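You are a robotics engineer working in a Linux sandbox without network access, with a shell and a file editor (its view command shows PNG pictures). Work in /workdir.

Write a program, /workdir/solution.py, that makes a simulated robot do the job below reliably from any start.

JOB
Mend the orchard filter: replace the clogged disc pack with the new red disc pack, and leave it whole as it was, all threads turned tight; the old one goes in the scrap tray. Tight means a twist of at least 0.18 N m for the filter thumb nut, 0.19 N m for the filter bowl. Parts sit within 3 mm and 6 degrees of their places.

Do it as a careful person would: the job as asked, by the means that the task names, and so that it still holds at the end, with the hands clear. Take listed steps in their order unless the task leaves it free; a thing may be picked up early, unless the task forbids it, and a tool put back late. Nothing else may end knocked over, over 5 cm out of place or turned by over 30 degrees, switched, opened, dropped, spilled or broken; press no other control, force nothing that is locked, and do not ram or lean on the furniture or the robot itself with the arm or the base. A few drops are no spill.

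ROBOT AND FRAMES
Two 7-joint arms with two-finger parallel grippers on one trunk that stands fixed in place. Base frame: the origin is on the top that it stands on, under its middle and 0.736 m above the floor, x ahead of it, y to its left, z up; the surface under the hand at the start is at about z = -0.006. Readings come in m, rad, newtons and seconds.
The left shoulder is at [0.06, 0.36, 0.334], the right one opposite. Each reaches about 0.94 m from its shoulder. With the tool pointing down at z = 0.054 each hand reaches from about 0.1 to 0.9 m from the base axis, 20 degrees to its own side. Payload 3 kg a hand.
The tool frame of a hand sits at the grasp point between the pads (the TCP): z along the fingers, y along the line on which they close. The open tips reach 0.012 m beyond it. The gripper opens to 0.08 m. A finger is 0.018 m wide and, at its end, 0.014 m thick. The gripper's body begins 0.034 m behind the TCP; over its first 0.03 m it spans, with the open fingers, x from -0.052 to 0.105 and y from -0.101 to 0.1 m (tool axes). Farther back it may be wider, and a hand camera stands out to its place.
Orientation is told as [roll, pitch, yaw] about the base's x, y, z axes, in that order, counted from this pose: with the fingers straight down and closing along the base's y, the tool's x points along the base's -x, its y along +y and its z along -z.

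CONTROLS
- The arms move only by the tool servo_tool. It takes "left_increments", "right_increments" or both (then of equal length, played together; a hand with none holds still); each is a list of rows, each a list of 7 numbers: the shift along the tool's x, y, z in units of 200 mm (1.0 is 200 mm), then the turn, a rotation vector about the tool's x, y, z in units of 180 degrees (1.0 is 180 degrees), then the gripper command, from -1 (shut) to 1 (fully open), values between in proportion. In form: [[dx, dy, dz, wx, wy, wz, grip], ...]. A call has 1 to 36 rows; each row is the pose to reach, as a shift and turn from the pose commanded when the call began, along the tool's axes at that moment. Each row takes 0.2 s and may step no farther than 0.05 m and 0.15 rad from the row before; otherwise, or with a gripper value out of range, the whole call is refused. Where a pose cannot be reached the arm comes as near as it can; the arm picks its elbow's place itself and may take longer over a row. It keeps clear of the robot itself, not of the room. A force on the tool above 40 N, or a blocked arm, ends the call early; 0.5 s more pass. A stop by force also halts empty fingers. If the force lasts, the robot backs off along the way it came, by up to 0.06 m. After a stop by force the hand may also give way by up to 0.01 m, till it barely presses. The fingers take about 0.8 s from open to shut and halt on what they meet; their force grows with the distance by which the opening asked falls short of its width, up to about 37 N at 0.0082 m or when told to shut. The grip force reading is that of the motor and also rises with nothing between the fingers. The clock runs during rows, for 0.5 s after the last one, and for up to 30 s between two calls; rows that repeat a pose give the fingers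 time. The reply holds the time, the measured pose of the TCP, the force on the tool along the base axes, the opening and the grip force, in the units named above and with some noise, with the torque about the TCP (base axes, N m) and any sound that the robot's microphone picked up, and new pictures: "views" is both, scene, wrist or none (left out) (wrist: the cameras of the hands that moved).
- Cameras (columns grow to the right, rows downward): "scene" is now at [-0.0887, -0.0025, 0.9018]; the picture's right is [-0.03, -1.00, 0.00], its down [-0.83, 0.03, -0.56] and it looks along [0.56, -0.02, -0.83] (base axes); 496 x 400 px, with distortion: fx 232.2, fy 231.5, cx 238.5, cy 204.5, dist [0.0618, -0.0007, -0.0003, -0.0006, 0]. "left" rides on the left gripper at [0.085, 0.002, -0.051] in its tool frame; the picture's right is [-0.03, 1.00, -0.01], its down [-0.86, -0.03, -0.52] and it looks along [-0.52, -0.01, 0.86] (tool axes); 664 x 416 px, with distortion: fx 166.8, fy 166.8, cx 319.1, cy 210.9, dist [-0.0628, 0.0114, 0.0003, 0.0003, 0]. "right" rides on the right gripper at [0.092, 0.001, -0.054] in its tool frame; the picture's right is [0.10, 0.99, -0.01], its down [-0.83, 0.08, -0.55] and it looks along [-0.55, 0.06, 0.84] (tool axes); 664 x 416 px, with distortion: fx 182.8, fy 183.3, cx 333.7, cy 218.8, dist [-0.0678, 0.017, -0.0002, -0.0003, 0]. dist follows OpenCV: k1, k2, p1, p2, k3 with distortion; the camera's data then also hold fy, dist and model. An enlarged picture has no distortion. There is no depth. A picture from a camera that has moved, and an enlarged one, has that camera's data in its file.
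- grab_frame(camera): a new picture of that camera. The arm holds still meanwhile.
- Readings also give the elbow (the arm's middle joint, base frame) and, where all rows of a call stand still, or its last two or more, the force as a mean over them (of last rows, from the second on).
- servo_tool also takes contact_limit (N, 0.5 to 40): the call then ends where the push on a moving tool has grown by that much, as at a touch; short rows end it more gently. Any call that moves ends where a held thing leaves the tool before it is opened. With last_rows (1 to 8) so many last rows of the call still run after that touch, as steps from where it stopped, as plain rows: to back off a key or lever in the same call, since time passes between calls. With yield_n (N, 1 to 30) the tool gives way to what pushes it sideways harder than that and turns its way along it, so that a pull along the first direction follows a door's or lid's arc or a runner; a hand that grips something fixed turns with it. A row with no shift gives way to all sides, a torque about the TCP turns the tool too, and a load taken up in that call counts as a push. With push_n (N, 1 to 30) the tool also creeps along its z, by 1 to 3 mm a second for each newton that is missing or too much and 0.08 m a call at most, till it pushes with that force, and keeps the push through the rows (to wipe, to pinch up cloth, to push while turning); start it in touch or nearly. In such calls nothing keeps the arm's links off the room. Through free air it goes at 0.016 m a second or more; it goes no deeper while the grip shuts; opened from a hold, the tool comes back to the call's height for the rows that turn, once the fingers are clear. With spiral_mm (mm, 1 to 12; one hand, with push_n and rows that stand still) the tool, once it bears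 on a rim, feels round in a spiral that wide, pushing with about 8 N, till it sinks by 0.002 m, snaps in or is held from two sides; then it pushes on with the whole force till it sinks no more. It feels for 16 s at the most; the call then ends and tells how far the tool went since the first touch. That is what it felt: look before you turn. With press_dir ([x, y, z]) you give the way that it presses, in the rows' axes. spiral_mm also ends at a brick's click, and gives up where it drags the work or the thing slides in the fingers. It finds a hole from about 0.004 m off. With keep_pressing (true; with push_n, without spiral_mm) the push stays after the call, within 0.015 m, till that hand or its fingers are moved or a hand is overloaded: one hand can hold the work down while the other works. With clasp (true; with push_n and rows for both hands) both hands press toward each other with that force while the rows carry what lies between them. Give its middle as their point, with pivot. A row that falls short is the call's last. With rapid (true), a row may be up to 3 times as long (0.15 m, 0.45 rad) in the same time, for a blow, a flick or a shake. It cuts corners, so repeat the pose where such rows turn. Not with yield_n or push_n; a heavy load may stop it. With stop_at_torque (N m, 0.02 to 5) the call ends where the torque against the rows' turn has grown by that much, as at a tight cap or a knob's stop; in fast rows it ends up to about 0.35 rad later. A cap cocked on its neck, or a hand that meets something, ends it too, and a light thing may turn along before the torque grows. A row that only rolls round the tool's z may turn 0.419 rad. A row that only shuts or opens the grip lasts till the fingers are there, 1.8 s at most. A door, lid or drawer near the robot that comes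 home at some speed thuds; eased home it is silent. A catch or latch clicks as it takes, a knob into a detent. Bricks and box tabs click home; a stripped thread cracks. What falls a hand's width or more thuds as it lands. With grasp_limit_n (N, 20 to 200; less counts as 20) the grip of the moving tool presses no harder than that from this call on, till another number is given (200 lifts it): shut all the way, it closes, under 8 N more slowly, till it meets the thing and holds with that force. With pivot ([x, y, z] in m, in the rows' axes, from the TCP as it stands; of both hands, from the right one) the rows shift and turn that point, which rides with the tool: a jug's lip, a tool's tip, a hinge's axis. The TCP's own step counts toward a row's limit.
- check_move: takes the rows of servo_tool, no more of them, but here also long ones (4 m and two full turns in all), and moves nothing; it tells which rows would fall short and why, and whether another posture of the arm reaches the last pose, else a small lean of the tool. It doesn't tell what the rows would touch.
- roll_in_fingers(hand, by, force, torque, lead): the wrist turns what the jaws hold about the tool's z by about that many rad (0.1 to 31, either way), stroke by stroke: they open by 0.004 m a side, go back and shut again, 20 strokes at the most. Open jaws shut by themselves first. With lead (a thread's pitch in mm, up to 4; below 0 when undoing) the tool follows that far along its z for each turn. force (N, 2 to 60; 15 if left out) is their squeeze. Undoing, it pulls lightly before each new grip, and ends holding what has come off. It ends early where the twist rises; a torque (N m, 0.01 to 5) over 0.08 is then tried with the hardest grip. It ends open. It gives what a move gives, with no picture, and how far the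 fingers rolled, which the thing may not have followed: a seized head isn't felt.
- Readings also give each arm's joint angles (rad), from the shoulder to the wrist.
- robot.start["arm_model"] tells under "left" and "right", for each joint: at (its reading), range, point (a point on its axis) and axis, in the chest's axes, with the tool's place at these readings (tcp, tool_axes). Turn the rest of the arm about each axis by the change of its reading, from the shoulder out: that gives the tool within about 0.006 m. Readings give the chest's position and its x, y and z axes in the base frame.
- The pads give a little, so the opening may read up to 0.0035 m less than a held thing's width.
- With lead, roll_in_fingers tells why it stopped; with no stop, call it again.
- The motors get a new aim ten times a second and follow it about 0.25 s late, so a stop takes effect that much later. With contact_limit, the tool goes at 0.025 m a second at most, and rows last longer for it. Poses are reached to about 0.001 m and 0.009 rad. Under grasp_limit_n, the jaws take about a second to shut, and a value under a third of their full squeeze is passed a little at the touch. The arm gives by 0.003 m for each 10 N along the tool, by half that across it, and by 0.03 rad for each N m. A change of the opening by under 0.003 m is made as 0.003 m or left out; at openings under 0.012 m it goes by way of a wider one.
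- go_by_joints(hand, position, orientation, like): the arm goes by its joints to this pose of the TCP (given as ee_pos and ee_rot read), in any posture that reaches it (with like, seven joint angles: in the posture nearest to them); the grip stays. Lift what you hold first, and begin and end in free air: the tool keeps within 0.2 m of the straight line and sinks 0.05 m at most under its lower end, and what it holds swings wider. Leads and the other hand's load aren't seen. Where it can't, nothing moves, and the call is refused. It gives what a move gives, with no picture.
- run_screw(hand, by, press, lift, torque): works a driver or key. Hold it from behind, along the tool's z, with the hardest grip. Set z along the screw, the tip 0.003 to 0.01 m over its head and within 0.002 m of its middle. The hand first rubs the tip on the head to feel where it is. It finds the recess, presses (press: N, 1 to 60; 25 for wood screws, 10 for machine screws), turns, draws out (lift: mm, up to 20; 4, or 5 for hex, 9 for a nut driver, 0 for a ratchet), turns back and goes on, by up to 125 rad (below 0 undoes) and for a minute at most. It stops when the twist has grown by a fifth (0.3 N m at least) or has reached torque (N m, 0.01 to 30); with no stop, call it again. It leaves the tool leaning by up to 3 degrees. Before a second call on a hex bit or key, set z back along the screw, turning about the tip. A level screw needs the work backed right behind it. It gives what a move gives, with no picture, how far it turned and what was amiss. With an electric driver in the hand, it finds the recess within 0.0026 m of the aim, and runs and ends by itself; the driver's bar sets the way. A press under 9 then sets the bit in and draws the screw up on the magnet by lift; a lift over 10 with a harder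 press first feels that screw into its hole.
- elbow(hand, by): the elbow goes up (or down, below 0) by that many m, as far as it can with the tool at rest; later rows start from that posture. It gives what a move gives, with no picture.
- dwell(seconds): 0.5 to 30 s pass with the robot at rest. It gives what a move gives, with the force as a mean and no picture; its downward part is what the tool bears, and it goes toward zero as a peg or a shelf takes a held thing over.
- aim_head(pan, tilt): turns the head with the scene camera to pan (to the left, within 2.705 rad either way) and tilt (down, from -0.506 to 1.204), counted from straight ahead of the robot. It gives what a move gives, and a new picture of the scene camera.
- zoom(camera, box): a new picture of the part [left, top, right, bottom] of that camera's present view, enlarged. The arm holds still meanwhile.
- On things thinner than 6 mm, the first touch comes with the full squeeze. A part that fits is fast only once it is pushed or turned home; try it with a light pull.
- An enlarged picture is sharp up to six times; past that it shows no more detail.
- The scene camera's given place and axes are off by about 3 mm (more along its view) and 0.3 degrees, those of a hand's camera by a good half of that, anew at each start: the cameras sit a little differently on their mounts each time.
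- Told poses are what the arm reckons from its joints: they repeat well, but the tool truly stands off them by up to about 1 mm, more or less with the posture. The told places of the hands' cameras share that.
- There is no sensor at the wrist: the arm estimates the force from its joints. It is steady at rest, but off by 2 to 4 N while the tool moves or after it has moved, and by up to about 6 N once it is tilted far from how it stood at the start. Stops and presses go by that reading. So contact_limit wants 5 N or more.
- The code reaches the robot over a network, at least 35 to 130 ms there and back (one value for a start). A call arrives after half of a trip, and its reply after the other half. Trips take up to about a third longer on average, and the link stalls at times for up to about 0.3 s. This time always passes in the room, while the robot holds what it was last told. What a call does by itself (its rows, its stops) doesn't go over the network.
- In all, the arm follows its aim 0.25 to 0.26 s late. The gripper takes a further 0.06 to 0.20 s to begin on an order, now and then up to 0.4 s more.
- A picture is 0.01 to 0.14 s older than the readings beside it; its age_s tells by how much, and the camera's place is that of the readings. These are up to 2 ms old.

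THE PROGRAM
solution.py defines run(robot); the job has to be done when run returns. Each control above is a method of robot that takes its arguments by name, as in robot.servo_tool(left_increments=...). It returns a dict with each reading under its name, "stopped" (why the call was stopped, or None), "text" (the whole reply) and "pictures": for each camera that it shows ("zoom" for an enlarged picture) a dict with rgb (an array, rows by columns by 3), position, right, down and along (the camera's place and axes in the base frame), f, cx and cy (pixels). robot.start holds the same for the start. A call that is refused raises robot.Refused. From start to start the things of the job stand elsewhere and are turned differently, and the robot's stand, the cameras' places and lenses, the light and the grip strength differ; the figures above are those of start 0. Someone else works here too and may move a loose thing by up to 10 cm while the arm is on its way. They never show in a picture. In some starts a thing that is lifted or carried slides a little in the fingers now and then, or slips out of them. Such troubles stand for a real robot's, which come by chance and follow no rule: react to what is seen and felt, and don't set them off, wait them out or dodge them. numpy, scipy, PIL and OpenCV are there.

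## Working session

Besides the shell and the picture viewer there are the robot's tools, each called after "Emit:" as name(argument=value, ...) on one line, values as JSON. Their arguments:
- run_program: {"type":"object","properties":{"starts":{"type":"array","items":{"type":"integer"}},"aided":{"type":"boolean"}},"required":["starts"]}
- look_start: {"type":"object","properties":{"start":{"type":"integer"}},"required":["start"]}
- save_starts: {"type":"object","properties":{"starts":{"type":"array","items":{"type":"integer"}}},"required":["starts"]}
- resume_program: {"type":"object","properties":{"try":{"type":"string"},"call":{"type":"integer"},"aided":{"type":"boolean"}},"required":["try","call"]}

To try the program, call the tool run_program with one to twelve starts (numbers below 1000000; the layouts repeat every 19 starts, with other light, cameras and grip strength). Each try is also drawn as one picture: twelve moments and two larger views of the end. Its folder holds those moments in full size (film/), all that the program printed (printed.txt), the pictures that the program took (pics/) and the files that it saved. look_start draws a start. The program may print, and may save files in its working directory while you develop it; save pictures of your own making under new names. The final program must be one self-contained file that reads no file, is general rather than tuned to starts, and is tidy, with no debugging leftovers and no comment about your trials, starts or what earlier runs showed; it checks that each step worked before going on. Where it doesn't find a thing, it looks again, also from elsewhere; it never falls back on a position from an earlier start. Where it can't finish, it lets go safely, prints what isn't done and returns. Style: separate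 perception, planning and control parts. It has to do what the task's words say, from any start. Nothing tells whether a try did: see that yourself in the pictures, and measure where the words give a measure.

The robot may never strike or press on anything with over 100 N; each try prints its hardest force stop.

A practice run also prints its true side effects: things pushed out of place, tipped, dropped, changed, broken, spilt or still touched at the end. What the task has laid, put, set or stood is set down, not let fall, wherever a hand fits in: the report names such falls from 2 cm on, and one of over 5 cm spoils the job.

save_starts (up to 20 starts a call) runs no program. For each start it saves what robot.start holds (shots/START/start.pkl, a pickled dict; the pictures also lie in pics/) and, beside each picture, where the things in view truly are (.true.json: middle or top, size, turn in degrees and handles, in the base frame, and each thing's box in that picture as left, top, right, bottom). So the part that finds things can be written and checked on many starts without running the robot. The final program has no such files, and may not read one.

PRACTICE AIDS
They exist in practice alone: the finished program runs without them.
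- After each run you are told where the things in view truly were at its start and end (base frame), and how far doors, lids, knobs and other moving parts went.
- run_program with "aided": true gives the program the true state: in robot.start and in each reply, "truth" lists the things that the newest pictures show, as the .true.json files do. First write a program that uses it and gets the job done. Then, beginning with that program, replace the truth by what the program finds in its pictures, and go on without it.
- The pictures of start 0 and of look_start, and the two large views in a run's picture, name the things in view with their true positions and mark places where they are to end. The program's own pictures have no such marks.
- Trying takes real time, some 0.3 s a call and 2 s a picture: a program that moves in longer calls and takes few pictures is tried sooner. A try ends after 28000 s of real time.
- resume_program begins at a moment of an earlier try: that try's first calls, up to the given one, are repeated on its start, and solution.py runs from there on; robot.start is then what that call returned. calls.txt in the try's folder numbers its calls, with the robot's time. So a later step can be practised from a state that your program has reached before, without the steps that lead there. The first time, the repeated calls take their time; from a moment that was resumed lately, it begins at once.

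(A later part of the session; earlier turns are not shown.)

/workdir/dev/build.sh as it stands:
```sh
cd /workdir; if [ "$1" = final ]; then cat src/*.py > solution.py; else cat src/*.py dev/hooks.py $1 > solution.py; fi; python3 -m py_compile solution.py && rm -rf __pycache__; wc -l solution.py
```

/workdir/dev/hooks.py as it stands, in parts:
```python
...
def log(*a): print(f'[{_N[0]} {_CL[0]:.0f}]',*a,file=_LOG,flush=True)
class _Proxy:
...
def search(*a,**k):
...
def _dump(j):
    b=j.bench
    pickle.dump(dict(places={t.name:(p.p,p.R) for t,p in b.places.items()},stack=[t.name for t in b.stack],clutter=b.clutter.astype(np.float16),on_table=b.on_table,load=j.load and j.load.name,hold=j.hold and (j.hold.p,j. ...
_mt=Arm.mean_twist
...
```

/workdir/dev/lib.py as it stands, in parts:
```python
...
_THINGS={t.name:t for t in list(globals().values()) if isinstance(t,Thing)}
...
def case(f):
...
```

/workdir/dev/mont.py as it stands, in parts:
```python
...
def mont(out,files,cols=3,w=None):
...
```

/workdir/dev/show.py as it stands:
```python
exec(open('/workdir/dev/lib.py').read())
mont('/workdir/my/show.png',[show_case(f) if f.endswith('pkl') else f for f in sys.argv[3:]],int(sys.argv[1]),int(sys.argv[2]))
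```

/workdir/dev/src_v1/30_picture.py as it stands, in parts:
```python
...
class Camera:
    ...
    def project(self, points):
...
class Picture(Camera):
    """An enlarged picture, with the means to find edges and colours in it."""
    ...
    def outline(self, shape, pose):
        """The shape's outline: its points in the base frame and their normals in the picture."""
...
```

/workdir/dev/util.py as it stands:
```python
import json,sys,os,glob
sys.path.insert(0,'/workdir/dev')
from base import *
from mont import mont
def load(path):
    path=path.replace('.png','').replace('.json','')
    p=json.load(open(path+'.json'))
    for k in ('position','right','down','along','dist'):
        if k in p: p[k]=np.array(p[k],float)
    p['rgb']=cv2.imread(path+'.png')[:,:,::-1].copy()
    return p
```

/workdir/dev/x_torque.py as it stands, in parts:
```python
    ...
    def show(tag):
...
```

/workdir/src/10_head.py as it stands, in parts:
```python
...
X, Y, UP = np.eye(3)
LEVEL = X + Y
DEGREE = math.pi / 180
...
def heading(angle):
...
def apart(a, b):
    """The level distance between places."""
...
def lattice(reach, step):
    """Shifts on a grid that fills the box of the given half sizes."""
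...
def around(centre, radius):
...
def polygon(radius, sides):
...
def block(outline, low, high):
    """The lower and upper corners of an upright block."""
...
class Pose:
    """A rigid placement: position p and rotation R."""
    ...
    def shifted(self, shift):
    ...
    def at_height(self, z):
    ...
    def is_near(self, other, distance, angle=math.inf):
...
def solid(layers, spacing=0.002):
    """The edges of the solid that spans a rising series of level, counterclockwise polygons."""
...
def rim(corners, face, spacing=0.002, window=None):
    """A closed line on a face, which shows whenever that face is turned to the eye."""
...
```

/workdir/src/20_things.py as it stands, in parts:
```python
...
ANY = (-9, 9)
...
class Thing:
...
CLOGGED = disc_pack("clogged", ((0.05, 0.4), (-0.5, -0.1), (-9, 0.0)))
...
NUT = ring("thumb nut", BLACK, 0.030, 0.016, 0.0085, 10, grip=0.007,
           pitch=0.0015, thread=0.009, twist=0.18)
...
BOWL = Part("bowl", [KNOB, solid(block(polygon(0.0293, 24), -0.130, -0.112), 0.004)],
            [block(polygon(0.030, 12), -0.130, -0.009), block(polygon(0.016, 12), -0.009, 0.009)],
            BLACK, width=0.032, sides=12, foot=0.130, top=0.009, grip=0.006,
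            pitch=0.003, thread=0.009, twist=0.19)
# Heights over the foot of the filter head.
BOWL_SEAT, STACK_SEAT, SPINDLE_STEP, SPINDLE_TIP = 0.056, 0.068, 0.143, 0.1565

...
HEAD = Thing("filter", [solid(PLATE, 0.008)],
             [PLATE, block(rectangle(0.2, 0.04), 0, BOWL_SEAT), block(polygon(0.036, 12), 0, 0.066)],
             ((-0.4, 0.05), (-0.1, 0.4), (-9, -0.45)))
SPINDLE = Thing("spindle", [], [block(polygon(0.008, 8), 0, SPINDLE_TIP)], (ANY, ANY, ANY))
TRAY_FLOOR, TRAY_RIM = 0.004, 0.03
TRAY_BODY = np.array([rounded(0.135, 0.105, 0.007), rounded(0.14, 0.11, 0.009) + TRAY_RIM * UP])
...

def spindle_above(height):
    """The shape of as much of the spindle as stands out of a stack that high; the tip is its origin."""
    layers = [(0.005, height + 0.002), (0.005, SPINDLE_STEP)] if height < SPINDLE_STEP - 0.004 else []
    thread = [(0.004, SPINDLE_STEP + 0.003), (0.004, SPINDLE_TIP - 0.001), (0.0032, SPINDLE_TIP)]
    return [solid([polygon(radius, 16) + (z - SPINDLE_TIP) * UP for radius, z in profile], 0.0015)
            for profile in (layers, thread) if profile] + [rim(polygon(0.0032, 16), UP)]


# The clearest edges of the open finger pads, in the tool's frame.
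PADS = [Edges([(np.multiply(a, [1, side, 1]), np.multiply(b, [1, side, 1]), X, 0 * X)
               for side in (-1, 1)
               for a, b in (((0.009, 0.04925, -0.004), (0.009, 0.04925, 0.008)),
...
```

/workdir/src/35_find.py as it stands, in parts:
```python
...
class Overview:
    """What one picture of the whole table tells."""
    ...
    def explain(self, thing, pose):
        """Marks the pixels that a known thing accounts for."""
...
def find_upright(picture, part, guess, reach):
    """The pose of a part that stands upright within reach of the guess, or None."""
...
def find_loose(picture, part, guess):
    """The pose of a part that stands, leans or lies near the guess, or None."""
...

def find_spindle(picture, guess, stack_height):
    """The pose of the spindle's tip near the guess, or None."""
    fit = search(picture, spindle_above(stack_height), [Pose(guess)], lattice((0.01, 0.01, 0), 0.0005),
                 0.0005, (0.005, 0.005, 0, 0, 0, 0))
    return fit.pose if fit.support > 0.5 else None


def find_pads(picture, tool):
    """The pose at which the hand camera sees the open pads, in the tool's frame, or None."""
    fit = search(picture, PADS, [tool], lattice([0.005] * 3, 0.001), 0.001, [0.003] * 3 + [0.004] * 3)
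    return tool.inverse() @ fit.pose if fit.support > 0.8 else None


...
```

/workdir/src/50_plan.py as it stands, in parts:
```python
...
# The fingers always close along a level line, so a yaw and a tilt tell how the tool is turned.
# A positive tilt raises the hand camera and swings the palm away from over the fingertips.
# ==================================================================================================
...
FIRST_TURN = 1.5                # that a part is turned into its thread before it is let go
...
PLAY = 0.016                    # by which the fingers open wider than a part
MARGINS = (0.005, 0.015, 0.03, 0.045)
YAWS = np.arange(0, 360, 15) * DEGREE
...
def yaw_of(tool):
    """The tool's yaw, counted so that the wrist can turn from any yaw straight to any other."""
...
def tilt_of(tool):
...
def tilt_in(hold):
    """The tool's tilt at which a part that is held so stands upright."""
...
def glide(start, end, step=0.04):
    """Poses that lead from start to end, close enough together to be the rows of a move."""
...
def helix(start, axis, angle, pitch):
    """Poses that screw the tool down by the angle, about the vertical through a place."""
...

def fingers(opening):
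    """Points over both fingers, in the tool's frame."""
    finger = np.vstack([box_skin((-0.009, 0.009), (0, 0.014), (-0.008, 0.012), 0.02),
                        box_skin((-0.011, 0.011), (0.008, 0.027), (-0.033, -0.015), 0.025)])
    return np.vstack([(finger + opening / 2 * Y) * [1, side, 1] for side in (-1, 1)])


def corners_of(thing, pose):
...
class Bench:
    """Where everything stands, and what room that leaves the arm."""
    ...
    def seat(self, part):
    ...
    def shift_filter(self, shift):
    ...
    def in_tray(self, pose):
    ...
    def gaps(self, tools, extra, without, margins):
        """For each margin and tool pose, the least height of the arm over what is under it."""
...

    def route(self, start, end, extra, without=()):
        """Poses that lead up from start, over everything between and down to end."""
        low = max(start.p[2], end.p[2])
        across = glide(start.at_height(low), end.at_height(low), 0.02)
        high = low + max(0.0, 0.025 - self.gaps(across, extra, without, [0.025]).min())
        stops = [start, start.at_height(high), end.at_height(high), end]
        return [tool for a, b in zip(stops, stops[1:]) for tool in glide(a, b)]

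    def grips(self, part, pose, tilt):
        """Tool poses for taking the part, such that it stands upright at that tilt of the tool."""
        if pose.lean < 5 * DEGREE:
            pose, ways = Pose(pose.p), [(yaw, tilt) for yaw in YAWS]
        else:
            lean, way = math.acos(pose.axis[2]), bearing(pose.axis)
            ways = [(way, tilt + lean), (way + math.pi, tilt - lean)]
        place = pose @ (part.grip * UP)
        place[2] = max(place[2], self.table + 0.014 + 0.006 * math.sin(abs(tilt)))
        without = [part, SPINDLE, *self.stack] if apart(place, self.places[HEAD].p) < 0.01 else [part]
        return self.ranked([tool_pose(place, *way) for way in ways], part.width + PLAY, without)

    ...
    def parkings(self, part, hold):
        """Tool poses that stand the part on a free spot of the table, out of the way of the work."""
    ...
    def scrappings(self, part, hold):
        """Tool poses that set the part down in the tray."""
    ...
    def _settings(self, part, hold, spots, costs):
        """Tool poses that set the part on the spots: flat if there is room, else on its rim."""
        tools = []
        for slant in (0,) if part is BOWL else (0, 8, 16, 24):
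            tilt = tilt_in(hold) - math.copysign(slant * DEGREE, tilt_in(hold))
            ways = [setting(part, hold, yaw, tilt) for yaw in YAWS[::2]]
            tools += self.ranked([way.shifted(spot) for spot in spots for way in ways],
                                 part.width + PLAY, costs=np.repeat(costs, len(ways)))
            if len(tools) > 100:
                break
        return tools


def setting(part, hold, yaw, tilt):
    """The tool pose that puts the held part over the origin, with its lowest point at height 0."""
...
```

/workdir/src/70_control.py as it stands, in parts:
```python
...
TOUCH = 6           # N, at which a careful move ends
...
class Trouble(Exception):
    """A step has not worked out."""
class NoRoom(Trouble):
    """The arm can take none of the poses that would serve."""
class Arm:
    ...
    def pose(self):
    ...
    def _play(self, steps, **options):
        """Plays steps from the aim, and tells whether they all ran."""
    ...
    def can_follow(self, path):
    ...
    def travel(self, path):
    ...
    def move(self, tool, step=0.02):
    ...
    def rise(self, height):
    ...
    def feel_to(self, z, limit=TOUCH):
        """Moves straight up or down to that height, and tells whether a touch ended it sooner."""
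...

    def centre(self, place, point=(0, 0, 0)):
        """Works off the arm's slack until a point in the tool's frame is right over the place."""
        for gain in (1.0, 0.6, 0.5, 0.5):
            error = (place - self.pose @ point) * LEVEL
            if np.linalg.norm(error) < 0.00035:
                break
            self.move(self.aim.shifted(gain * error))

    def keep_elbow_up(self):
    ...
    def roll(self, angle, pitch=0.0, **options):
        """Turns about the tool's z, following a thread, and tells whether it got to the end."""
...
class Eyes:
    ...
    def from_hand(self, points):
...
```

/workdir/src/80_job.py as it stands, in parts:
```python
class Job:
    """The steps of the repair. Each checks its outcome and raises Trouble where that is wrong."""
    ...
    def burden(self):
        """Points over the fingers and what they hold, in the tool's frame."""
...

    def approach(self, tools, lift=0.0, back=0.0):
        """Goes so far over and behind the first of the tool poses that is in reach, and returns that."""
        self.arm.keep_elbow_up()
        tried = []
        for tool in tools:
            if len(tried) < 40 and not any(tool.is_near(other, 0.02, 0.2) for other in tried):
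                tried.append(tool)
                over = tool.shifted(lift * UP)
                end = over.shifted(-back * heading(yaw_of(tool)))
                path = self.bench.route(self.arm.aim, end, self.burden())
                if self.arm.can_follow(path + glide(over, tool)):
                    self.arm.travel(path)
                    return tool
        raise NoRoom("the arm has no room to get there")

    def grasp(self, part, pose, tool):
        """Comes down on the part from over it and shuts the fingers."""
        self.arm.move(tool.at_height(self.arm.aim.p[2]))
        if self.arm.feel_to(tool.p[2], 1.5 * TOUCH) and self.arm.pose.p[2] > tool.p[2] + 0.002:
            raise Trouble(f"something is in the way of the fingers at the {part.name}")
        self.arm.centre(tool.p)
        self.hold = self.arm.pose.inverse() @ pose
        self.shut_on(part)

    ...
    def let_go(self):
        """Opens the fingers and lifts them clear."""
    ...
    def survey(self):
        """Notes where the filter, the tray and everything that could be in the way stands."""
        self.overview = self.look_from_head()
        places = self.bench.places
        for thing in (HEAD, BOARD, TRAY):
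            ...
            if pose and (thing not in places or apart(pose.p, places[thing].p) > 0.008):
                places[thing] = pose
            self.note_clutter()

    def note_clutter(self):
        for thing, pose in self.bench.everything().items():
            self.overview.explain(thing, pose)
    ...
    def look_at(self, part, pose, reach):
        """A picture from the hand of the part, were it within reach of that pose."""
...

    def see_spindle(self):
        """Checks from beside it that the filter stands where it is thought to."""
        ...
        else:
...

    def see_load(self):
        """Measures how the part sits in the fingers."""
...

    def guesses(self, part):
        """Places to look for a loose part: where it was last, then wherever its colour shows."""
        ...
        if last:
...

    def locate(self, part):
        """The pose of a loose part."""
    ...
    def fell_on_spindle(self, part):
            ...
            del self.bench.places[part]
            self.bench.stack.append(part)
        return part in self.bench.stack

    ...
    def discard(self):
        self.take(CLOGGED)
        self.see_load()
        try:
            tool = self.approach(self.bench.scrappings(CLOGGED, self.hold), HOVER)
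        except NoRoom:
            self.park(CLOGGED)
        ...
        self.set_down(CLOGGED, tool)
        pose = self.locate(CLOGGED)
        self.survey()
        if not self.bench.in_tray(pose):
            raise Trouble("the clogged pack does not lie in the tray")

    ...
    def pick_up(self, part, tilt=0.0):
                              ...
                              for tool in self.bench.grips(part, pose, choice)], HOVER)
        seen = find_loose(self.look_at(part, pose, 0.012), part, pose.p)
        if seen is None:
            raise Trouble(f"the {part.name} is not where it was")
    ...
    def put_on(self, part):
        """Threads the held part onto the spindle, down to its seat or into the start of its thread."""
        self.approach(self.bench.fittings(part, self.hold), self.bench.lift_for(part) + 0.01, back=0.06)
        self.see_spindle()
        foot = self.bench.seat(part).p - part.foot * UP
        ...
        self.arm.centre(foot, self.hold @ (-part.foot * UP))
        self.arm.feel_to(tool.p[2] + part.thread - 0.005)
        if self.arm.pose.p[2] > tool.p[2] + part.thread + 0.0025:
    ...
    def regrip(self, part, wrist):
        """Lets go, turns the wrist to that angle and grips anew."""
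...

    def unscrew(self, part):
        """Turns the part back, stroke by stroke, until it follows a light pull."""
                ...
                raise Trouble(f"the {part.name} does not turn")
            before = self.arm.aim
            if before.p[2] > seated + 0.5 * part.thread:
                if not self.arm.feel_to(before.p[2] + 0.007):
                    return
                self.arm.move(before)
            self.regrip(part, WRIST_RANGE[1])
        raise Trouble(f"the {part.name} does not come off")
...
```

View /workdir/my/behind.png

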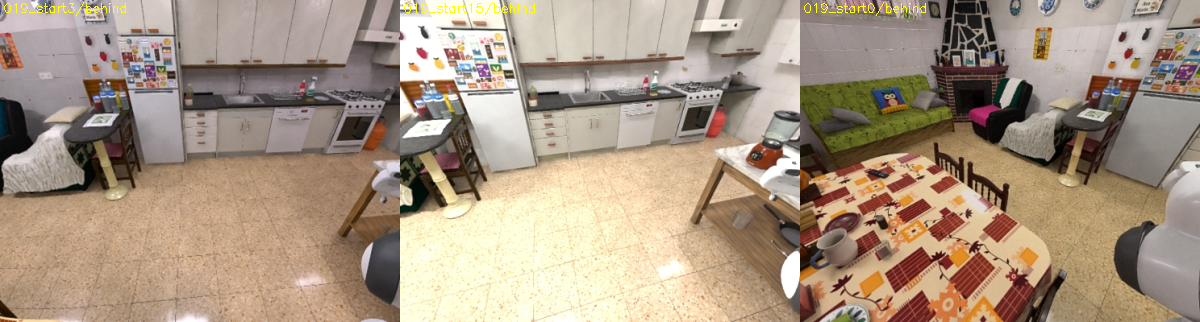

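```bash
cd /workdir && cat > dev/ed.py <<'E'
def sub(p,a,b):
    import glob
    p=p if '/' in p else glob.glob(f'/workdir/src/*{p}*.py')[0]
    s=open(p).read(); assert s.count(a)==1,(p,s.count(a),a); open(p,'w').write(s.replace(a,b))
def between(p,a,b,new):
    import glob
    p=p if '/' in p else glob.glob(f'/workdir/src/*{p}*.py')[0]
    s=open(p).read(); assert s.count(a)==1,(p,a); i=s.index(a); j=s.index(b,i+1); open(p,'w').write(s[:i]+new+s[j:])
E
python3 - <<'E'
exec(open('/workdir/dev/ed.py').read())
between('plan',"    def route(","    def grips(",'''    def routes(self, start, end, extra, keep_low):
        """Paths up from start, over everything between and down to end: a roomy and a tight one."""
        across = [start.at_height(end.p[2]), *glide(start.at_height(end.p[2]), end, 0.03)]
        roomy, tight = end.p[2] + CLEARANCE - self.gaps(across, extra, (), (CLEARANCE, MARGINS[0]))
        tight[3:-3] = roomy[3:-3]
        for needs in (roomy, tight):
            needs = ndimage.maximum_filter1d([start.p[2], *needs, end.p[2]], 3)[1:-1]
            hump = np.minimum(np.maximum.accumulate(needs), np.maximum.accumulate(needs[::-1])[::-1])
            heights = hump if keep_low else np.full_like(hump, hump.max())
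            stops = [start, *(tool.at_height(z) for tool, z in zip(across, heights)), end]
            yield [tool for a, b in itertools.pairwise(stops) for tool in glide(a, b)]
            keep_low = True

''')
sub('plan',"MARGINS = (0.005","CLEARANCE = 0.03                # from everything while the hand travels\nMARGINS = (0.005")
sub('plan',"""        for slant in (0,) if part is BOWL else (0, 8, 16, 24):
            tilt = tilt_in(hold) - math.copysign(slant * DEGREE, tilt_in(hold))
            ways = [setting(part, hold, yaw, tilt) for yaw in YAWS[::2]]
""","""        for slant in (0,) if part is BOWL else (0, 8, 16, 24):
            tilts = {tilt_in(hold) + sign * slant * DEGREE for sign in (-1, 1)}
            ways = [setting(part, hold, yaw, tilt) for yaw in YAWS[::2] for tilt in tilts]
""")
sub('plan',"# A positive tilt raises the hand camera and swings the palm away from over the fingertips.","# The hand camera sits behind the fingers, as seen along the yaw. A positive tilt raises it and\n# swings the palm ahead.")
between('job',"    def approach(","    def grasp(",'''    def approach(self, tools, lift=0.0, ahead=0.0):
        """Goes so far over and ahead of the first of the tool poses that is in reach, and returns that."""
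        self.arm.keep_elbow_up()
        for tool in itertools.islice(distinct(tools), 40):
            over = tool.shifted(lift * UP)
            end = over.shifted(ahead * heading(yaw_of(tool)))
            for path in self.bench.routes(self.arm.aim, end, self.burden(), keep_low=bool(self.load)):
                if self.arm.can_follow(path + glide(over, tool)):
                    self.arm.travel(path)
                    return tool
        raise NoRoom("the arm has no room to get there")

''')
sub('job',"back=0.06","ahead=0.06")
sub('plan',"def fingers(opening):",'''def distinct(tools):
    """The tool poses, without those that are much like an earlier one."""
    given = []
    for tool in tools:
        if not any(tool.is_near(other, 0.02, 0.2) for other in given):
            given.append(tool)
            yield tool


def fingers(opening):''')
sub('job',"""                places[thing] = pose
            self.note_clutter()
""","""                places[thing] = pose
            if thing in places:
                self.overview.explain(thing, places[thing])
        self.note_clutter()
""")
sub('job',"""        self.see_load()
        try:
            tool =""","""        self.see_load()
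        way_out = self.arm.aim
        try:
            tool =""")
sub('job',"""        pose = self.locate(CLOGGED)
        self.survey()
        if not self.bench.in_tray(pose):
""","""        pose = self.see_loose(CLOGGED)
        self.approach([way_out])
        self.survey()
        if pose is None or not self.bench.in_tray(pose):
""")
sub('job',"""    def guesses(self, part):""",'''    def see_loose(self, part):
        """The pose of a loose part under the hand, or None if it is no longer there."""
        last = self.bench.places[part]
        return find_loose(self.look_at(part, last, 0.012), part, last.p)

    def guesses(self, part):''')
sub('job',"        seen = find_loose(self.look_at(part, pose, 0.012), part, pose.p)\n","        seen = self.see_loose(part)\n")
E
cat >> dev/lib.py <<'E'
def bench_of(f):
    d=pickle.load(open(f,'rb')); b=Bench(); b.places={_THINGS[k]:Pose(*v) for k,v in d['places'].items()}; b.stack=[_THINGS[k] for k in d['stack']]
    b.clutter=d['clutter'].astype(float); b.on_table=d['on_table']
    return b,_THINGS.get(d['load']),d['hold'] and Pose(*d['hold']),Pose(*d['aim']),d
E
ls runs/018_start3/b*.pkl | tr '\n' ' '; python3 - <<'E'
exec(open('/workdir/dev/lib.py').read())
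np.set_printoptions(precision=0)
fs=sorted(glob.glob('/workdir/runs/018_start3/b*.pkl'))
b,load,hold,aim,d=bench_of(fs[0])
t=time.time(); tools=b.parkings(load,hold); print(time.time()-t)
ex=np.vstack([fingers(load.width), corners_of(load, hold)])
for path in b.routes(aim,tools[0].shifted(0.04*UP),ex,True): print(len(path),np.array([1000*t.p[2] for t in path]))
b,load,hold,aim,d=bench_of('/workdir/runs/018_start3/b232.pkl'); del b.places[CLOGGED]
t=time.time(); tools=list(distinct(b.scrappings(CLOGGED,hold))); print(time.time()-t,len(tools))
print([(round(yaw_of(t)/DEGREE),round(tilt_of(t)/DEGREE)) for t in tools[:45]])
E
sh dev/build.sh
```

```text
runs/018_start3/b051.pkl runs/018_start3/b099.pkl runs/018_start3/b118.pkl runs/018_start3/b134.pkl runs/018_start3/b150.pkl runs/018_start3/b157.pkl runs/018_start3/b176.pkl runs/018_start3/b184.pkl runs/018_start3/b232.pkl runs/018_start3/b250.pkl runs/018_start3/b252.pkl 0.0869443416595459
40 [317. 317. 317. 317. 317. 317. 317. 289. 260. 260. 260. 260. 260. 260. 260. 260. 260. 260. 260. 260. 260. 260. 260. 260. 260. 260. 260. 260. 260. 260. 260. 260. 260. 260. 229. 198. 167. 167. 167.
 167.]
40 [317. 317. 317. 317. 317. 317. 317. 289. 260. 260. 260. 260. 260. 260. 260. 260. 260. 260. 260. 260. 260. 260. 260. 260. 260. 260. 260. 260. 260. 260. 260. 260. 260. 260. 229. 198. 167. 167. 167.
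 167.]
0.07216143608093262 16
[(120, 0), (150, 0), (180, 0), (120, 0), (150, 0), (90, -8), (150, -16), (120, -16), (180, -16), (0, 16), (150, -16), (150, -16), (120, -16), (120, -16), (-30, 16), (180, -24)]
1484 solution.py
```

Emit:
run_program(starts=[3,15,0,5], aided=true)

```text
start 3: the program ran to its end; ended at 874 s after 660 calls; force stops 0; side effects: none; picture: runs/020_start3/film.png
truly, at the start (base frame, m): filter head middle [0.317, -0.025, 0.07], turned 134.0 degrees; red disc pack middle [0.471, -0.182, 0.003], turned 134.0 degrees; yellow disc pack middle [0.317, -0.025, 0.093], turned 134.0 degrees; blue disc pack middle [0.317, -0.025, 0.115], turned 134.0 degrees; filter collar middle [0.317, -0.025, 0.131], turned 134.0 degrees; filter thumb nut middle [0.317, -0.025, 0.145], turned -74.0 degrees; filter bowl middle [0.317, -0.025, 0.117], turned 134.0 degrees; clogged disc pack middle [0.317, -0.025, 0.071], turned 134.0 degrees; filter scrap top [0.177, 0.25, -0.004], turned 125.0 degrees; filter spares board middle [0.556, -0.139, 0.001], turned 148.0 degrees
truly, at the end (base frame, m): filter head middle [0.317, -0.025, 0.07], turned 134.0 degrees; red disc pack middle [0.316, -0.025, 0.071], turned -165.0 degrees; yellow disc pack middle [0.316, -0.026, 0.093], turned 135.0 degrees; blue disc pack middle [0.317, -0.026, 0.115], turned 134.0 degrees; filter collar middle [0.317, -0.026, 0.131], turned -91.0 degrees; filter thumb nut middle [0.317, -0.025, 0.144], turned 82.0 degrees; filter bowl middle [0.317, -0.025, 0.117], turned 87.0 degrees; clogged disc pack middle [0.176, 0.25, 0.007], turned 30.0 degrees; filter scrap top [0.177, 0.25, -0.004], turned 125.0 degrees; orange t-shirt middle [0.522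, -0.522, 0.029], its own corners (two of the hem, then the upper outer ends) [[0.567, -0.472, -0.001], [0.531, -0.516, -0.001], [0.43, -0.481, -0.001], [0.616, -0.535, -0.001]], the middle of its top edge [0.443, -0.59, 0.0], 21% lying open; small wash basket middle [0.512, -0.518, 0.025], turned 137.0 degrees
Trying again, since the red disc pack caught on its way down.
Trying again, since the yellow disc pack caught on its way down.
Trying again, since the yellow disc pack caught on its way down.
Trying again, since the yellow disc pack caught on its way down.
Trying again, since the blue disc pack caught on its way down.
Trying again, since the blue disc pack caught on its way down.
Trying again, since the blue disc pack caught on its way down.
The filter is mended, and the clogged pack is in the tray.

start 15: the program ran to its end; ended at 821 s after 582 calls; force stops 0; side effects: none; picture: runs/020_start15/film.png
truly, at the start (base frame, m): filter head middle [0.406, 0.083, 0.075], turned 162.0 degrees; red disc pack middle [0.534, -0.085, 0.015], turned 133.0 degrees; yellow disc pack middle [0.406, 0.083, 0.097], turned 162.0 degrees; blue disc pack middle [0.406, 0.083, 0.119], turned 162.0 degrees; filter collar middle [0.406, 0.083, 0.135], turned 162.0 degrees; filter thumb nut middle [0.406, 0.083, 0.15], turned 82.0 degrees; filter bowl middle [0.406, 0.083, 0.122], turned 162.0 degrees; clogged disc pack middle [0.406, 0.083, 0.075], turned 162.0 degrees; filter scrap top [0.149, 0.143, 0.0], turned 128.0 degrees; filter spares board middle [0.569, -0.088, 0.005], turned -162.0 degrees; orchard filter leaflet middle [0.26, -0.235, 0.129], turned 133.0 degrees
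truly, at the end (base frame, m): filter head middle [0.406, 0.083, 0.075], turned 162.0 degrees; red disc pack middle [0.406, 0.083, 0.075], turned -77.0 degrees; yellow disc pack middle [0.406, 0.083, 0.097], turned 161.0 degrees; blue disc pack middle [0.406, 0.083, 0.119], turned -152.0 degrees; filter collar middle [0.406, 0.083, 0.135], turned 147.0 degrees; filter thumb nut middle [0.406, 0.083, 0.148], turned -51.0 degrees; filter bowl middle [0.406, 0.083, 0.122], turned 98.0 degrees; clogged disc pack middle [0.167, 0.137, 0.011], turned 56.0 degrees; filter scrap top [0.149, 0.143, 0.0], turned 128.0 degrees
Trying again, since the blue disc pack caught on its way down.
Trying again, since the blue disc pack caught on its way down.
Trying again, since the blue disc pack caught on its way down.
The filter is mended, and the clogged pack is in the tray.

start 0: the program ran to its end; ended at 843 s after 637 calls; force stops 0; side effects: none; picture: runs/020_start0/film.png
truly, at the start (base frame, m): filter head middle [0.483, -0.097, 0.073], turned 63.0 degrees; red disc pack middle [0.483, -0.333, 0.013], turned 76.0 degrees; yellow disc pack middle [0.483, -0.097, 0.095], turned 63.0 degrees; blue disc pack middle [0.483, -0.097, 0.117], turned 63.0 degrees; filter collar middle [0.483, -0.097, 0.133], turned 63.0 degrees; filter thumb nut middle [0.483, -0.097, 0.149], turned 52.0 degrees; filter bowl middle [0.483, -0.097, 0.12], turned 63.0 degrees; clogged disc pack middle [0.483, -0.097, 0.073], turned 63.0 degrees; filter scrap top [0.532, 0.11, -0.002], turned 92.0 degrees; filter spares board middle [0.538, -0.293, 0.003], turned 39.0 degrees
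truly, at the end (base frame, m): filter head middle [0.483, -0.097, 0.073], turned 63.0 degrees; red disc pack middle [0.483, -0.097, 0.073], turned 121.0 degrees; yellow disc pack middle [0.483, -0.097, 0.095], turned 18.0 degrees; blue disc pack middle [0.483, -0.098, 0.117], turned 82.0 degrees; filter collar middle [0.483, -0.097, 0.133], turned 167.0 degrees; filter thumb nut middle [0.483, -0.097, 0.146], turned -111.0 degrees; filter bowl middle [0.483, -0.097, 0.12], turned -26.0 degrees; clogged disc pack middle [0.518, 0.109, 0.009], turned 137.0 degrees; filter scrap top [0.532, 0.11, -0.002], turned 92.0 degrees; orange t-shirt middle [0.201, -0.621, 0.03], its own corners (two of the hem, then the upper outer ends) [[0.271, -0.623, 0.002], [0.213, -0.622, 0.002], [0.174, -0.524, 0.001], [0.254, -0.712, 0.001]], the middle of its top edge [0.097, -0.603, 0.002], 22% lying open
Trying again, since the yellow disc pack caught on its way down.
Trying again, since the yellow disc pack caught on its way down.
Trying again, since the blue disc pack caught on its way down.
Trying again, since the blue disc pack caught on its way down.
Trying again, since the blue disc pack caught on its way down.
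Trying again, since the collar caught on its way down.
The filter is mended, and the clogged pack is in the tray.

start 5: the program ran to its end; ended at 393 s after 262 calls; force stops 0; side effects: none; picture: runs/020_start5/film.png
truly, at the start (base frame, m): filter head middle [0.564, -0.106, 0.076], turned 100.0 degrees; red disc pack middle [0.602, -0.323, 0.017], turned 100.0 degrees; yellow disc pack middle [0.564, -0.106, 0.099], turned 100.0 degrees; blue disc pack middle [0.564, -0.106, 0.121], turned 100.0 degrees; filter collar middle [0.564, -0.106, 0.137], turned 100.0 degrees; filter thumb nut middle [0.564, -0.106, 0.152], turned -41.0 degrees; filter bowl middle [0.564, -0.106, 0.126], turned 84.0 degrees; clogged disc pack middle [0.564, -0.106, 0.077], turned 100.0 degrees; filter scrap top [0.489, 0.185, 0.002], turned 99.0 degrees; filter spares board middle [0.58, -0.386, 0.007], turned 72.0 degrees; scrap tray middle [0.489, 0.185, 0.013], turned 99.0 degrees
truly, at the end (base frame, m): filter head middle [0.564, -0.106, 0.076], turned 100.0 degrees; red disc pack middle [0.38, -0.06, 0.009], turned 25.0 degrees; yellow disc pack middle [0.461, -0.32, 0.009], turned -20.0 degrees; blue disc pack middle [0.66, -0.239, 0.009], turned -155.0 degrees; filter collar middle [0.459, 0.061, 0.003], turned 145.0 degrees; filter thumb nut middle [0.558, 0.06, 0.006], turned -7.0 degrees; filter bowl middle [0.218, 0.222, 0.067], turned 41.0 degrees; clogged disc pack middle [0.469, 0.182, 0.013], turned 161.0 degrees; filter scrap top [0.489, 0.185, 0.002], turned 99.0 degrees; orange t-shirt middle [0.306, -0.606, 0.035], its own corners (two of the hem, then the upper outer ends) [[0.372, -0.593, 0.005], [0.318, -0.606, 0.005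], [0.257, -0.518, 0.005], [0.373, -0.672, 0.005]], the middle of its top edge [0.203, -0.613, 0.006], 21% lying open; small wash basket middle [0.301, -0.597, 0.031], turned 100.0 degrees
Trying again, since the red disc pack caught on its way down.
Trying again, since the red disc pack caught on its way down.
Trying again, since the red disc pack caught on its way down.
Trying again, since the red disc pack caught on its way down.
Trying again, since the red disc pack caught on its way down.
The filter is not mended: could not fit the red disc pack, since the red disc pack caught on its way down.
```

```bash
cd /workdir && grep -A14 -m1 "put_on red" runs/020_start5/dev.log | cut -c1-170; grep -h -E "find_spindle|caught|mean twist" runs/020_start3/dev.log | cut -c1-100;  grep -h -E "mean twist" runs/020_start{0,15}/dev.log | tr '\n' ' '; python3 dev/show.py 4 320 $(ls runs/020_start5/*spindle.pkl | head -1) $(ls runs/020_start3/*spindle.pkl | sed -n '1p;3p;7p;11p;12p') $(ls runs/020_start0/*spindle.pkl | sed -n '1p;5p')
```

```text
[189 309] put_on red disc pack
[191 312]    at [ 564. -108.   84.] yaw 120 tilt 42 gaps [25. 25. 15. 15.] q [ 0.7  0.3  0.   2.  -0.8  1.2 -0.8]
[193 313]    find_spindle  [0.65] off [-1.4 -0.7  0. ] ERR [-1.8 -2.1] 0.1s
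[196 315]    find_held red disc pack [0.82] hold [-5.1  0.   5.2] tilt 42.1 (was [-5.2  0.1  5.2] 42.1) ERR [-0.4 -1.  -0.3] lean 0.2/0 0.1s
[202 325]     servo_tool stopped in row 21 (right hand): TOUCH z 89.0 F [ 4.1  2.5 -2.5] Tz -0.09 w 0.0409
[202 325] TROUBLE the red disc pack caught on its way down
[202 325] install red disc pack
[202 325] put_on red disc pack
[204 327]    at [ 562. -108.   84.] yaw 120 tilt 42 gaps [25. 25. 15. 15.] q [ 0.7  0.3  0.   2.  -0.8  1.2 -0.8]
[206 327]    find_spindle  [0.63] off [0.1 0.  0. ] ERR [-1.7 -2.1] 0.1s
[209 330]    find_held red disc pack [0.82] hold [-5.1  0.   5.2] tilt 42.2 (was [-5.1  0.   5.2] 42.1) ERR [-0.1 -1.7  0.4] lean 0.1/0 0.1s
[211 334]     servo_tool stopped in row 15 (right hand): TOUCH z 115.6 F [ 3.9  1.  -0.2] Tz -0.08 w 0.0409
[211 334] TROUBLE the red disc pack caught on its way down
[211 334] install red disc pack
[211 334] put_on red disc pack
[219 358]    find_spindle  [0.58] off [-1.3  4.6  0. ] ERR [-1.2  4.4] 0.1s
[224 362] TROUBLE the red disc pack caught on its way down
[228 365]    find_spindle  [0.58] off [ 0.3 -4.1  0. ] ERR [-1.   0.3] 0.1s
[266 407]    find_spindle  [0.59] off [-0.4  4.2  0. ] ERR [-1.3  4.5] 0.1s
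[275 414] TROUBLE the yellow disc pack caught on its way down
[279 417]    find_spindle  [0.57] off [ 0.2 -4.4  0. ] ERR [-1.2  0.1] 0.1s
[288 426] TROUBLE the yellow disc pack caught on its way down
[292 428]    find_spindle  [0.59] off [-0.3  4.6  0. ] ERR [-1.4  4.7] 0.1s
[301 436] TROUBLE the yellow disc pack caught on its way down
[305 438]    find_spindle  [0.54] off [ 0.3 -4.8 -0. ] ERR [-1.1 -0.1] 0.1s
[342 480]    find_spindle  [0.56] off [-3. -0.  0.] ERR [-4.2 -0.1] 0.1s
[351 488] TROUBLE the blue disc pack caught on its way down
[355 493]    find_spindle  [0.55] off [ 3.5 -2.1  0. ] ERR [-0.7 -2.2] 0.1s
[364 502] TROUBLE the blue disc pack caught on its way down
[368 507]    find_spindle  [0.6] off [-3.3  1.3  0. ] ERR [-4.  -0.9] 0.1s
[377 515] TROUBLE the blue disc pack caught on its way down
[381 519]    find_spindle  [0.61] off [ 3.3 -1.8 -0. ] ERR [-0.8 -2.7] 0.1s
[416 557]    find_spindle  [0.71] off [ 0.6  2.5 -0. ] ERR [-0.1 -0.1] 0.0s
[457 602]    find_spindle  [0.75] off [ 0.3 -0.5  0. ] ERR [ 0.2 -0.6] 0.0s
[520 704]     mean twist 0.001 gf 0
[531 712]     mean twist 0.453 gf 44
[612 827]     mean twist 0.057 gf 0
[623 838]     mean twist 0.025 gf 44
[639 854]     mean twist 0.036 gf 0
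[650 862]     mean twist 0.587 gf 44
[493 660]     mean twist -0.106 gf 0 [504 670]     mean twist -0.201 gf 37 [524 699]     mean twist -0.154 gf 0 [535 708]     mean twist 0.181 gf 37 [617 823]     mean twist -0.184 gf 0 [628 832]     mean twist 0.230 gf 36 [473 677]     mean twist -0.027 gf 0 [484 686]     mean twist 0.309 gf 35 [561 800]     mean twist -0.012 gf 0 [572 808]     mean twist 0.446 gf 35 
```

View /workdir/my/show.png

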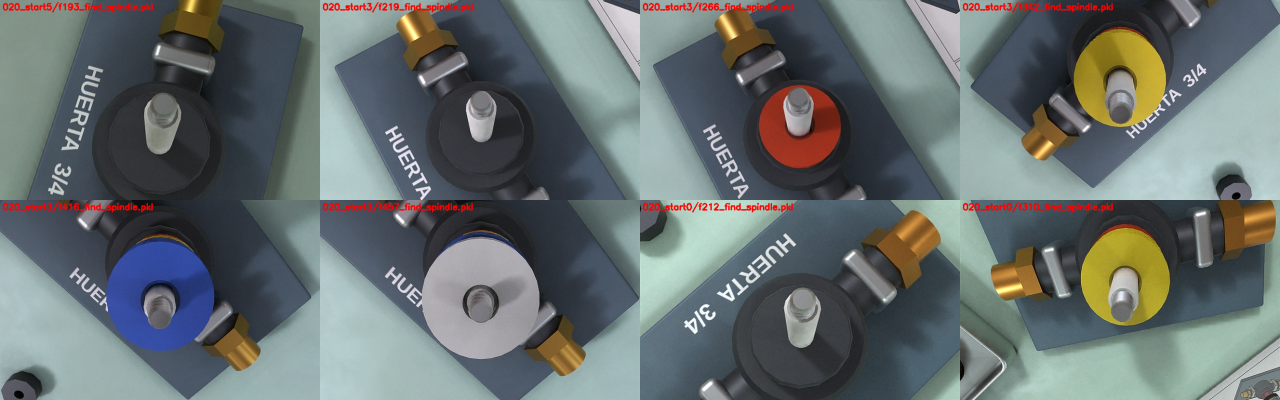

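```bash
cd /workdir && cat > dev/t5.py <<'E'
exec(open('/workdir/dev/lib.py').read())
ims=[]
for f in ['020_start5/f193','020_start3/f219','020_start3/f342','020_start3/f457']:
    n,a,r,t=case(f'/workdir/runs/{f}_find_spindle.pkl'); pic,g,h=a
    im=np.ascontiguousarray(pic.rgb[:,:,::-1].astype(np.uint8)); u,v=pic.project(g).astype(int)
    k=3; x0,y0=u-55,max(0,v-(40 if h<0.1 else 100)); crop=cv2.resize(im[y0:y0+160,x0:x0+110],None,fx=k,fy=k,interpolation=cv2.INTER_CUBIC)
    for pose,col in ((Pose(g),(0,255,0)),(r,(0,0,255))):
        for uu,vv in pic.project(pic.outline(spindle_above(h),pose)[0]): cv2.circle(crop,(int((uu-x0+.5)*k),int((vv-y0+.5)*k)),1,col,-1)
    ims.append(crop)
mont('/workdir/my/show.png',ims,4)
E
python3 dev/t5.py
```

```text
(no output)
```

View /workdir/my/show.png

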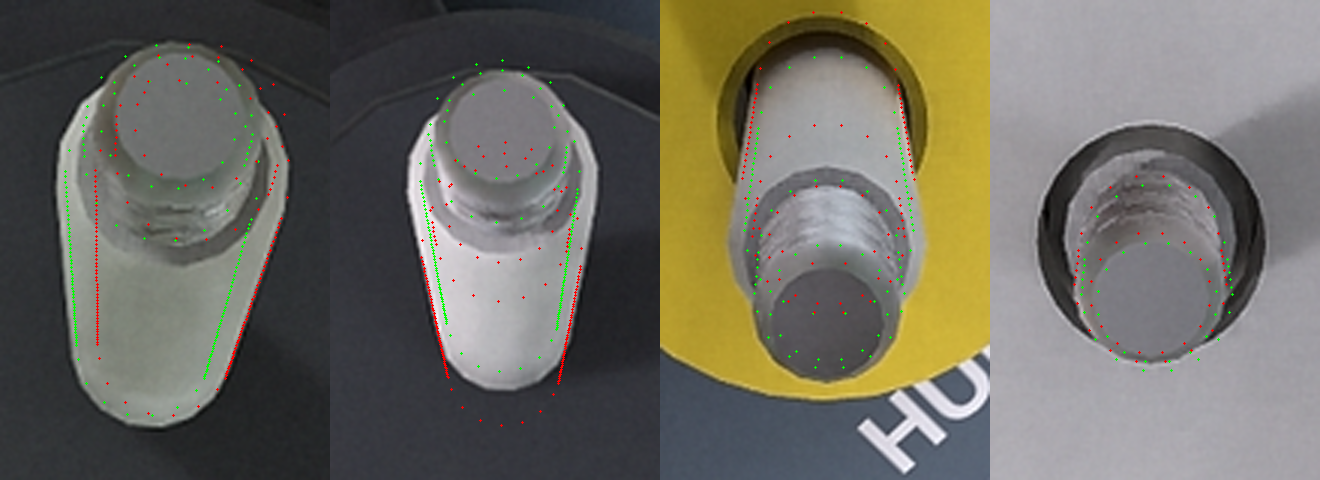

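```bash
cd /workdir && python3 - <<'E'
exec(open('/workdir/dev/ed.py').read())
between('things',"def spindle_above","# The clearest",'''def spindle_above(height):
    """The shape of as much of the spindle as stands out of a stack that high; the tip is its origin."""
    profiles = [[(0.004, 0.146), (0.004, SPINDLE_TIP - 0.001), (0.0032, SPINDLE_TIP)]]
    if height < SHAFT_TOP - 0.01:
        profiles.append([(0.006, height), (0.006, SHAFT_TOP)])
    return [rim(polygon(0.0032, 16), UP, 0.001),
            *(solid([polygon(radius, 16) + (z - SPINDLE_TIP) * UP for radius, z in profile], 0.003)
              for profile in profiles)]


''')
sub('things',"SPINDLE_STEP, SPINDLE_TIP = 0.056, 0.068, 0.143,","SHAFT_TOP, SPINDLE_TIP = 0.056, 0.068, 0.138,")
E
python3 - <<'E'
exec(open('/workdir/dev/lib.py').read())
np.set_printoptions(precision=1)
for s in (0,3,5,15):
  print(s,end=': ')
  for f in sorted(glob.glob(f'/workdir/runs/020_start{s}/*spindle.pkl')):
    n,a,r,t=case(f); pic,g,h=a
    fit=search(pic, spindle_above(h), [Pose(g)], lattice((0.01, 0.01, 0), 0.0005),0.0005, (0.005, 0.005, 0, 0, 0, 0))
    print(round(h*1000),round(fit.support,2),1000*(fit.pose.p-t['filter head']['centre'])[:2],end='; ')
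  print()
E
grep -h -E "find_(upright|held) (thumb nut|bowl)" runs/020_start{0,3,15}/dev.log | sed -E 's/.*find_([a-z]+) ([a-z ]+) (\[.*\]) (off|hold).*ERR (\[[^]]*\]).*/\1 \2 \5;/' | tr '\n' ' '; ls runs/020_start15/b*.pkl | tail -4; grep -E "put_on|screw_on" -A0 runs/020_start15/dev.log | tail -7 | tr '\n' ' '
```

```text
0: 68 0.86 [ 0.3 -0.7]; 90 0.86 [ 0.1 -0.5]; 90 0.82 [ 0.2 -0.7]; 90 0.85 [ 0.2 -0.4]; 112 0.73 [ 0.3 -0.9]; 112 0.73 [ 0.3 -0.2]; 112 0.73 [ 0.8 -0.8]; 112 0.75 [ 0.2 -0.6]; 134 0.68 [ 0.3 -0.7]; 134 0.69 [-0.1 -0.5]; 144 0.59 [ 0.2 -0.9]; 
3: 68 0.86 [-0.2  0.2]; 68 0.86 [0.  0.2]; 90 0.81 [-0.1 -0.2]; 90 0.8 [-0.2  0.2]; 90 0.79 [-0.1  0.4]; 90 0.8 [-0.2  0.3]; 112 0.76 [-0.1 -0.2]; 112 0.74 [ 0.2 -0. ]; 112 0.76 [ 0.  -0.4]; 112 0.74 [ 0.1 -0. ]; 134 0.72 [-0.1 -0.2]; 144 0.72 [ 0.2 -0.6]; 
5: 68 0.86 [-0.8 -1.7]; 68 0.88 [-0.8 -1.7]; 68 0.87 [-0.9 -1.7]; 68 0.87 [-0.4 -1.4]; 68 0.88 [-0.8 -1.3]; 68 0.88 [-0.9 -1.7]; 
15: 68 0.77 [ 0.6 -0.7]; 90 0.8 [ 0.4 -0.2]; 112 0.64 [ 0.8 -0.5]; 112 0.66 [ 0.8 -0.5]; 112 0.71 [-0.1 -0.4]; 112 0.69 [-0.  -0.5]; 134 0.6 [ 0.3 -0.1]; 144 0.65 [0.6 0.1]; 
upright bowl [ 0.2 -0.4  0. ]; upright bowl [-0.1 -0.6  0.1]; held bowl [0.7 0.9 1.3]; upright thumb nut [-0.  -0.5  0.3]; held thumb nut [ 0.7 -0.6  0.5]; held thumb nut [0.7 0.2 0.3]; held thumb nut [-0.4 -0.4  0.5]; upright thumb nut [ 0.2 -0.8  0.8]; upright thumb nut [ 0.4 -0.7  0.3]; held bowl [1.  0.2 0.4]; upright thumb nut [ 0.2 -0.4  0.7]; held bowl [ 1. -0.  0.]; upright bowl [ 0.  -0.7  0.1]; upright bowl [ 0.2 -0.6  0.2]; upright bowl [ 0.  -0.1 -0.3]; upright bowl [ 0.4 -0.3 -0.2]; held bowl [0.4 0.6 0.1]; upright thumb nut [ 0.1 -0.2  0.5]; held thumb nut [0.5 1.5 1.1]; held thumb nut [-0.5  0.2  0.4]; held thumb nut [-0.1 -0.3 -0.1]; upright thumb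 nut [ 0.1 -0.3 -0.3]; upright thumb nut [ 0.1 -0.4 -0.6]; held bowl [ 0.3 -0.1  0.2]; upright thumb nut [-0.2 -0.4 -0.5]; held bowl [-0.2  0.8 -0.3]; upright bowl [-0.1  0.1 -1.1]; upright bowl [ 0.2  0.1 -0.3]; upright bowl [ 0.4 -0.5 -1.5]; upright bowl [ 0.5 -0.7 -1. ]; held bowl [-0.6 -0.4 -0.5]; upright thumb nut [-0.  -0.4  0.1]; held thumb nut [-0.3 -0.6 -0.4]; held thumb nut [-0.1  0.3 -0.7]; held thumb nut [-0.5 -0.4 -0. ]; upright thumb nut [ 0.2 -0.1 -0.1]; upright thumb nut [ 0.2 -0.5 -0.3]; held bowl [-0.4 -0.3 -0.8]; upright thumb nut [ 0.8 -0.9 -0.4]; held bowl [ 0.3 -0.3 -0.5]; upright bowl [ 0.6 -0.9 -0.7]; upright bowl [ 0.5 -0.9 -1.2]; runs/020_start15/b388.pkl
runs/020_start15/b404.pkl
runs/020_start15/b491.pkl
runs/020_start15/b508.pkl
[404 566] put_on thumb nut -- [416 582] screw_on thumb nut -- [508 717] put_on bowl -- [523 740] screw_on bowl 
```

```bash
cd /workdir && python3 - <<'E'
exec(open('/workdir/dev/ed.py').read())
between('things',"def spindle_above","# The clearest",'')
sub('things',"SHAFT_TOP, SPINDLE_TIP = 0.056, 0.068, 0.138,","SPINDLE_TIP = 0.056, 0.068,")
sub('things','''SPINDLE = Thing("spindle", [], [block(polygon(0.008, 8), 0, SPINDLE_TIP)], (ANY, ANY, ANY))
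''','''SPINDLE = Thing("spindle", [solid(block(polygon(0.006, 16), STACK_SEAT, 0.138), 0.003),
                            solid(block(polygon(0.004, 16), 0.146, SPINDLE_TIP - 0.001), 0.003),
                            rim(polygon(0.0032, 16) + SPINDLE_TIP * UP, UP)],
                [block(polygon(0.008, 8), 0, SPINDLE_TIP)], (ANY, ANY, ANY))
''')
s=open('/workdir/src/20_things.py').read().replace("\n\n\n# The clearest","\n\n# The clearest"); open('/workdir/src/20_things.py','w').write(s)
between('find',"def find_spindle","def find_pads",'''def find_spindle(picture, guess):
    """The pose of the bare spindle near the guess, or None."""
    fit = search(picture, SPINDLE.shape, [guess], lattice((0.01, 0.01, 0), 0.0005), 0.0005,
                 (0.005, 0.005, 0, 0, 0, 0))
    return fit.pose if fit.support > 0.55 else None


''')
between('job',"    def see_spindle","    def see_load",'''    def see_filter(self):
        """Checks from beside it that the filter stands where it is thought to."""
        head = self.bench.places[HEAD]
        picture = self.eyes.from_hand(around(head.p + SPINDLE_TIP * UP, 0.03))
        if self.bench.stack:
            top = self.bench.stack[-1]
            pose = find_upright(picture, top, self.bench.seat(top).p, 0.009)
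        else:
            pose = find_spindle(picture, head)
        if pose is None:
            self.survey()
            raise Trouble("the filter is not where it stood")
        if apart(pose.p, head.p) > 0.0025:
            self.bench.shift_filter((pose.p - head.p) * LEVEL)

''')
sub('job',"self.see_spindle()","self.see_filter()")
sub('control',"    def centre(self",'''    def wiggle_down(self):
        """Feels round for a hole while pressing down, and presses into it."""
        self._play([(0 * UP, 0 * UP)] * 2, push_n=2 * TOUCH, spiral_mm=3, press_dir=(-UP @ self.aim.R).tolist())
        self.aim = self.pose

    def centre(self''')
between('job',"        self.arm.feel_to(tool.p[2] + part.thread - 0.005)","        self.bench.stack.append(part)\n        self.let_go()",'''        depth = tool.p[2] + part.thread
        self.arm.feel_to(depth - 0.005)
        if self.arm.pose.p[2] > depth + 0.0015:
            self.arm.wiggle_down()
        if self.arm.pose.p[2] > depth + 0.0025:
            raise Trouble(f"the {part.name} caught on its way down")
        if part.pitch:
            self.arm.travel(helix(self.arm.aim, self.arm.aim @ self.hold.p, FIRST_TURN, part.pitch))
            if self.follows_pull():
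                raise Trouble(f"the {part.name} has not taken its thread")
''')
sub('job',"""            before = self.arm.aim
            if before.p[2] > seated + 0.5 * part.thread:
                if not self.arm.feel_to(before.p[2] + 0.007):
                    return
                self.arm.move(before)
""","""            if self.arm.aim.p[2] > seated + 0.5 * part.thread and self.follows_pull():
                return
""")
sub('job',"    def unscrew(self",'''    def follows_pull(self):
        """Tells whether what is in the fingers comes up under a light pull."""
        before = self.arm.aim
        if not self.arm.feel_to(before.p[2] + 0.007):
            return True
        self.arm.move(before)
        return False

    def unscrew(self''')
E
cat >> dev/hooks.py <<'E'
def _restore(robot,f):
    d=pickle.load(open(f,'rb')); T={t.name:t for t in list(globals().values()) if isinstance(t,Thing)}
    r=_Proxy(robot); st=dict(r.dwell(seconds=0.5)); st['pictures']={c:r.grab_frame(camera=c)['pictures'][c] for c in ('scene','right')}; r.start=st
    j=Job(r); b=j.bench; b.places={T[k]:Pose(*v) for k,v in d['places'].items()}; b.stack=[T[k] for k in d['stack']]
    b.clutter=d['clutter'].astype(float); b.on_table=d['on_table']; j.load=T.get(d['load']); j.hold=d['hold'] and Pose(*d['hold'])
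    j.arm.aim=Pose(*d['aim']); j.arm.opening=d['opening']; j.eyes.mount=Pose(*d['mount']); j.eyes.scene_error=d['scene_error']
    j.overview=Overview(Picture(d['scene'][1]),b.table)
    if 'explained' in d: j.overview.explained=d['explained']
    return j
E
sed -i 's/scene=j.overview and _enc(j.overview.picture))/scene=j.overview and _enc(j.overview.picture),explained=j.overview and j.overview.explained)/' dev/hooks.py
cat > dev/x_spiral.py <<'E'

def run(robot):
    j=_restore(robot,'/workdir/runs/020_start15/b404.pkl'); head=j.bench.places[HEAD]
    j.see_filter=lambda:None; let=j.let_go; j.let_go=lambda:None
    for off in (0,1.3,2.2,3.2,5):
        log('OFFSET',off); j.bench.places[HEAD]=head.shifted(off/1000*heading(off*2))
        try:
            j.put_on(NUT); j.bench.stack.pop(); log('z',1000*j.arm.pose.p[2],'xy',1000*(j.arm.pose@j.hold.p-head.p))
            j.arm.roll(-2.0,NUT.pitch)
            if not j.follows_pull(): j.regrip(NUT,1.5); j.unscrew(NUT)
        except Trouble as e: pass
        j.arm.rise(0.03)
E
sh dev/build.sh dev/x_spiral.py
```

```text
1514 solution.py
```

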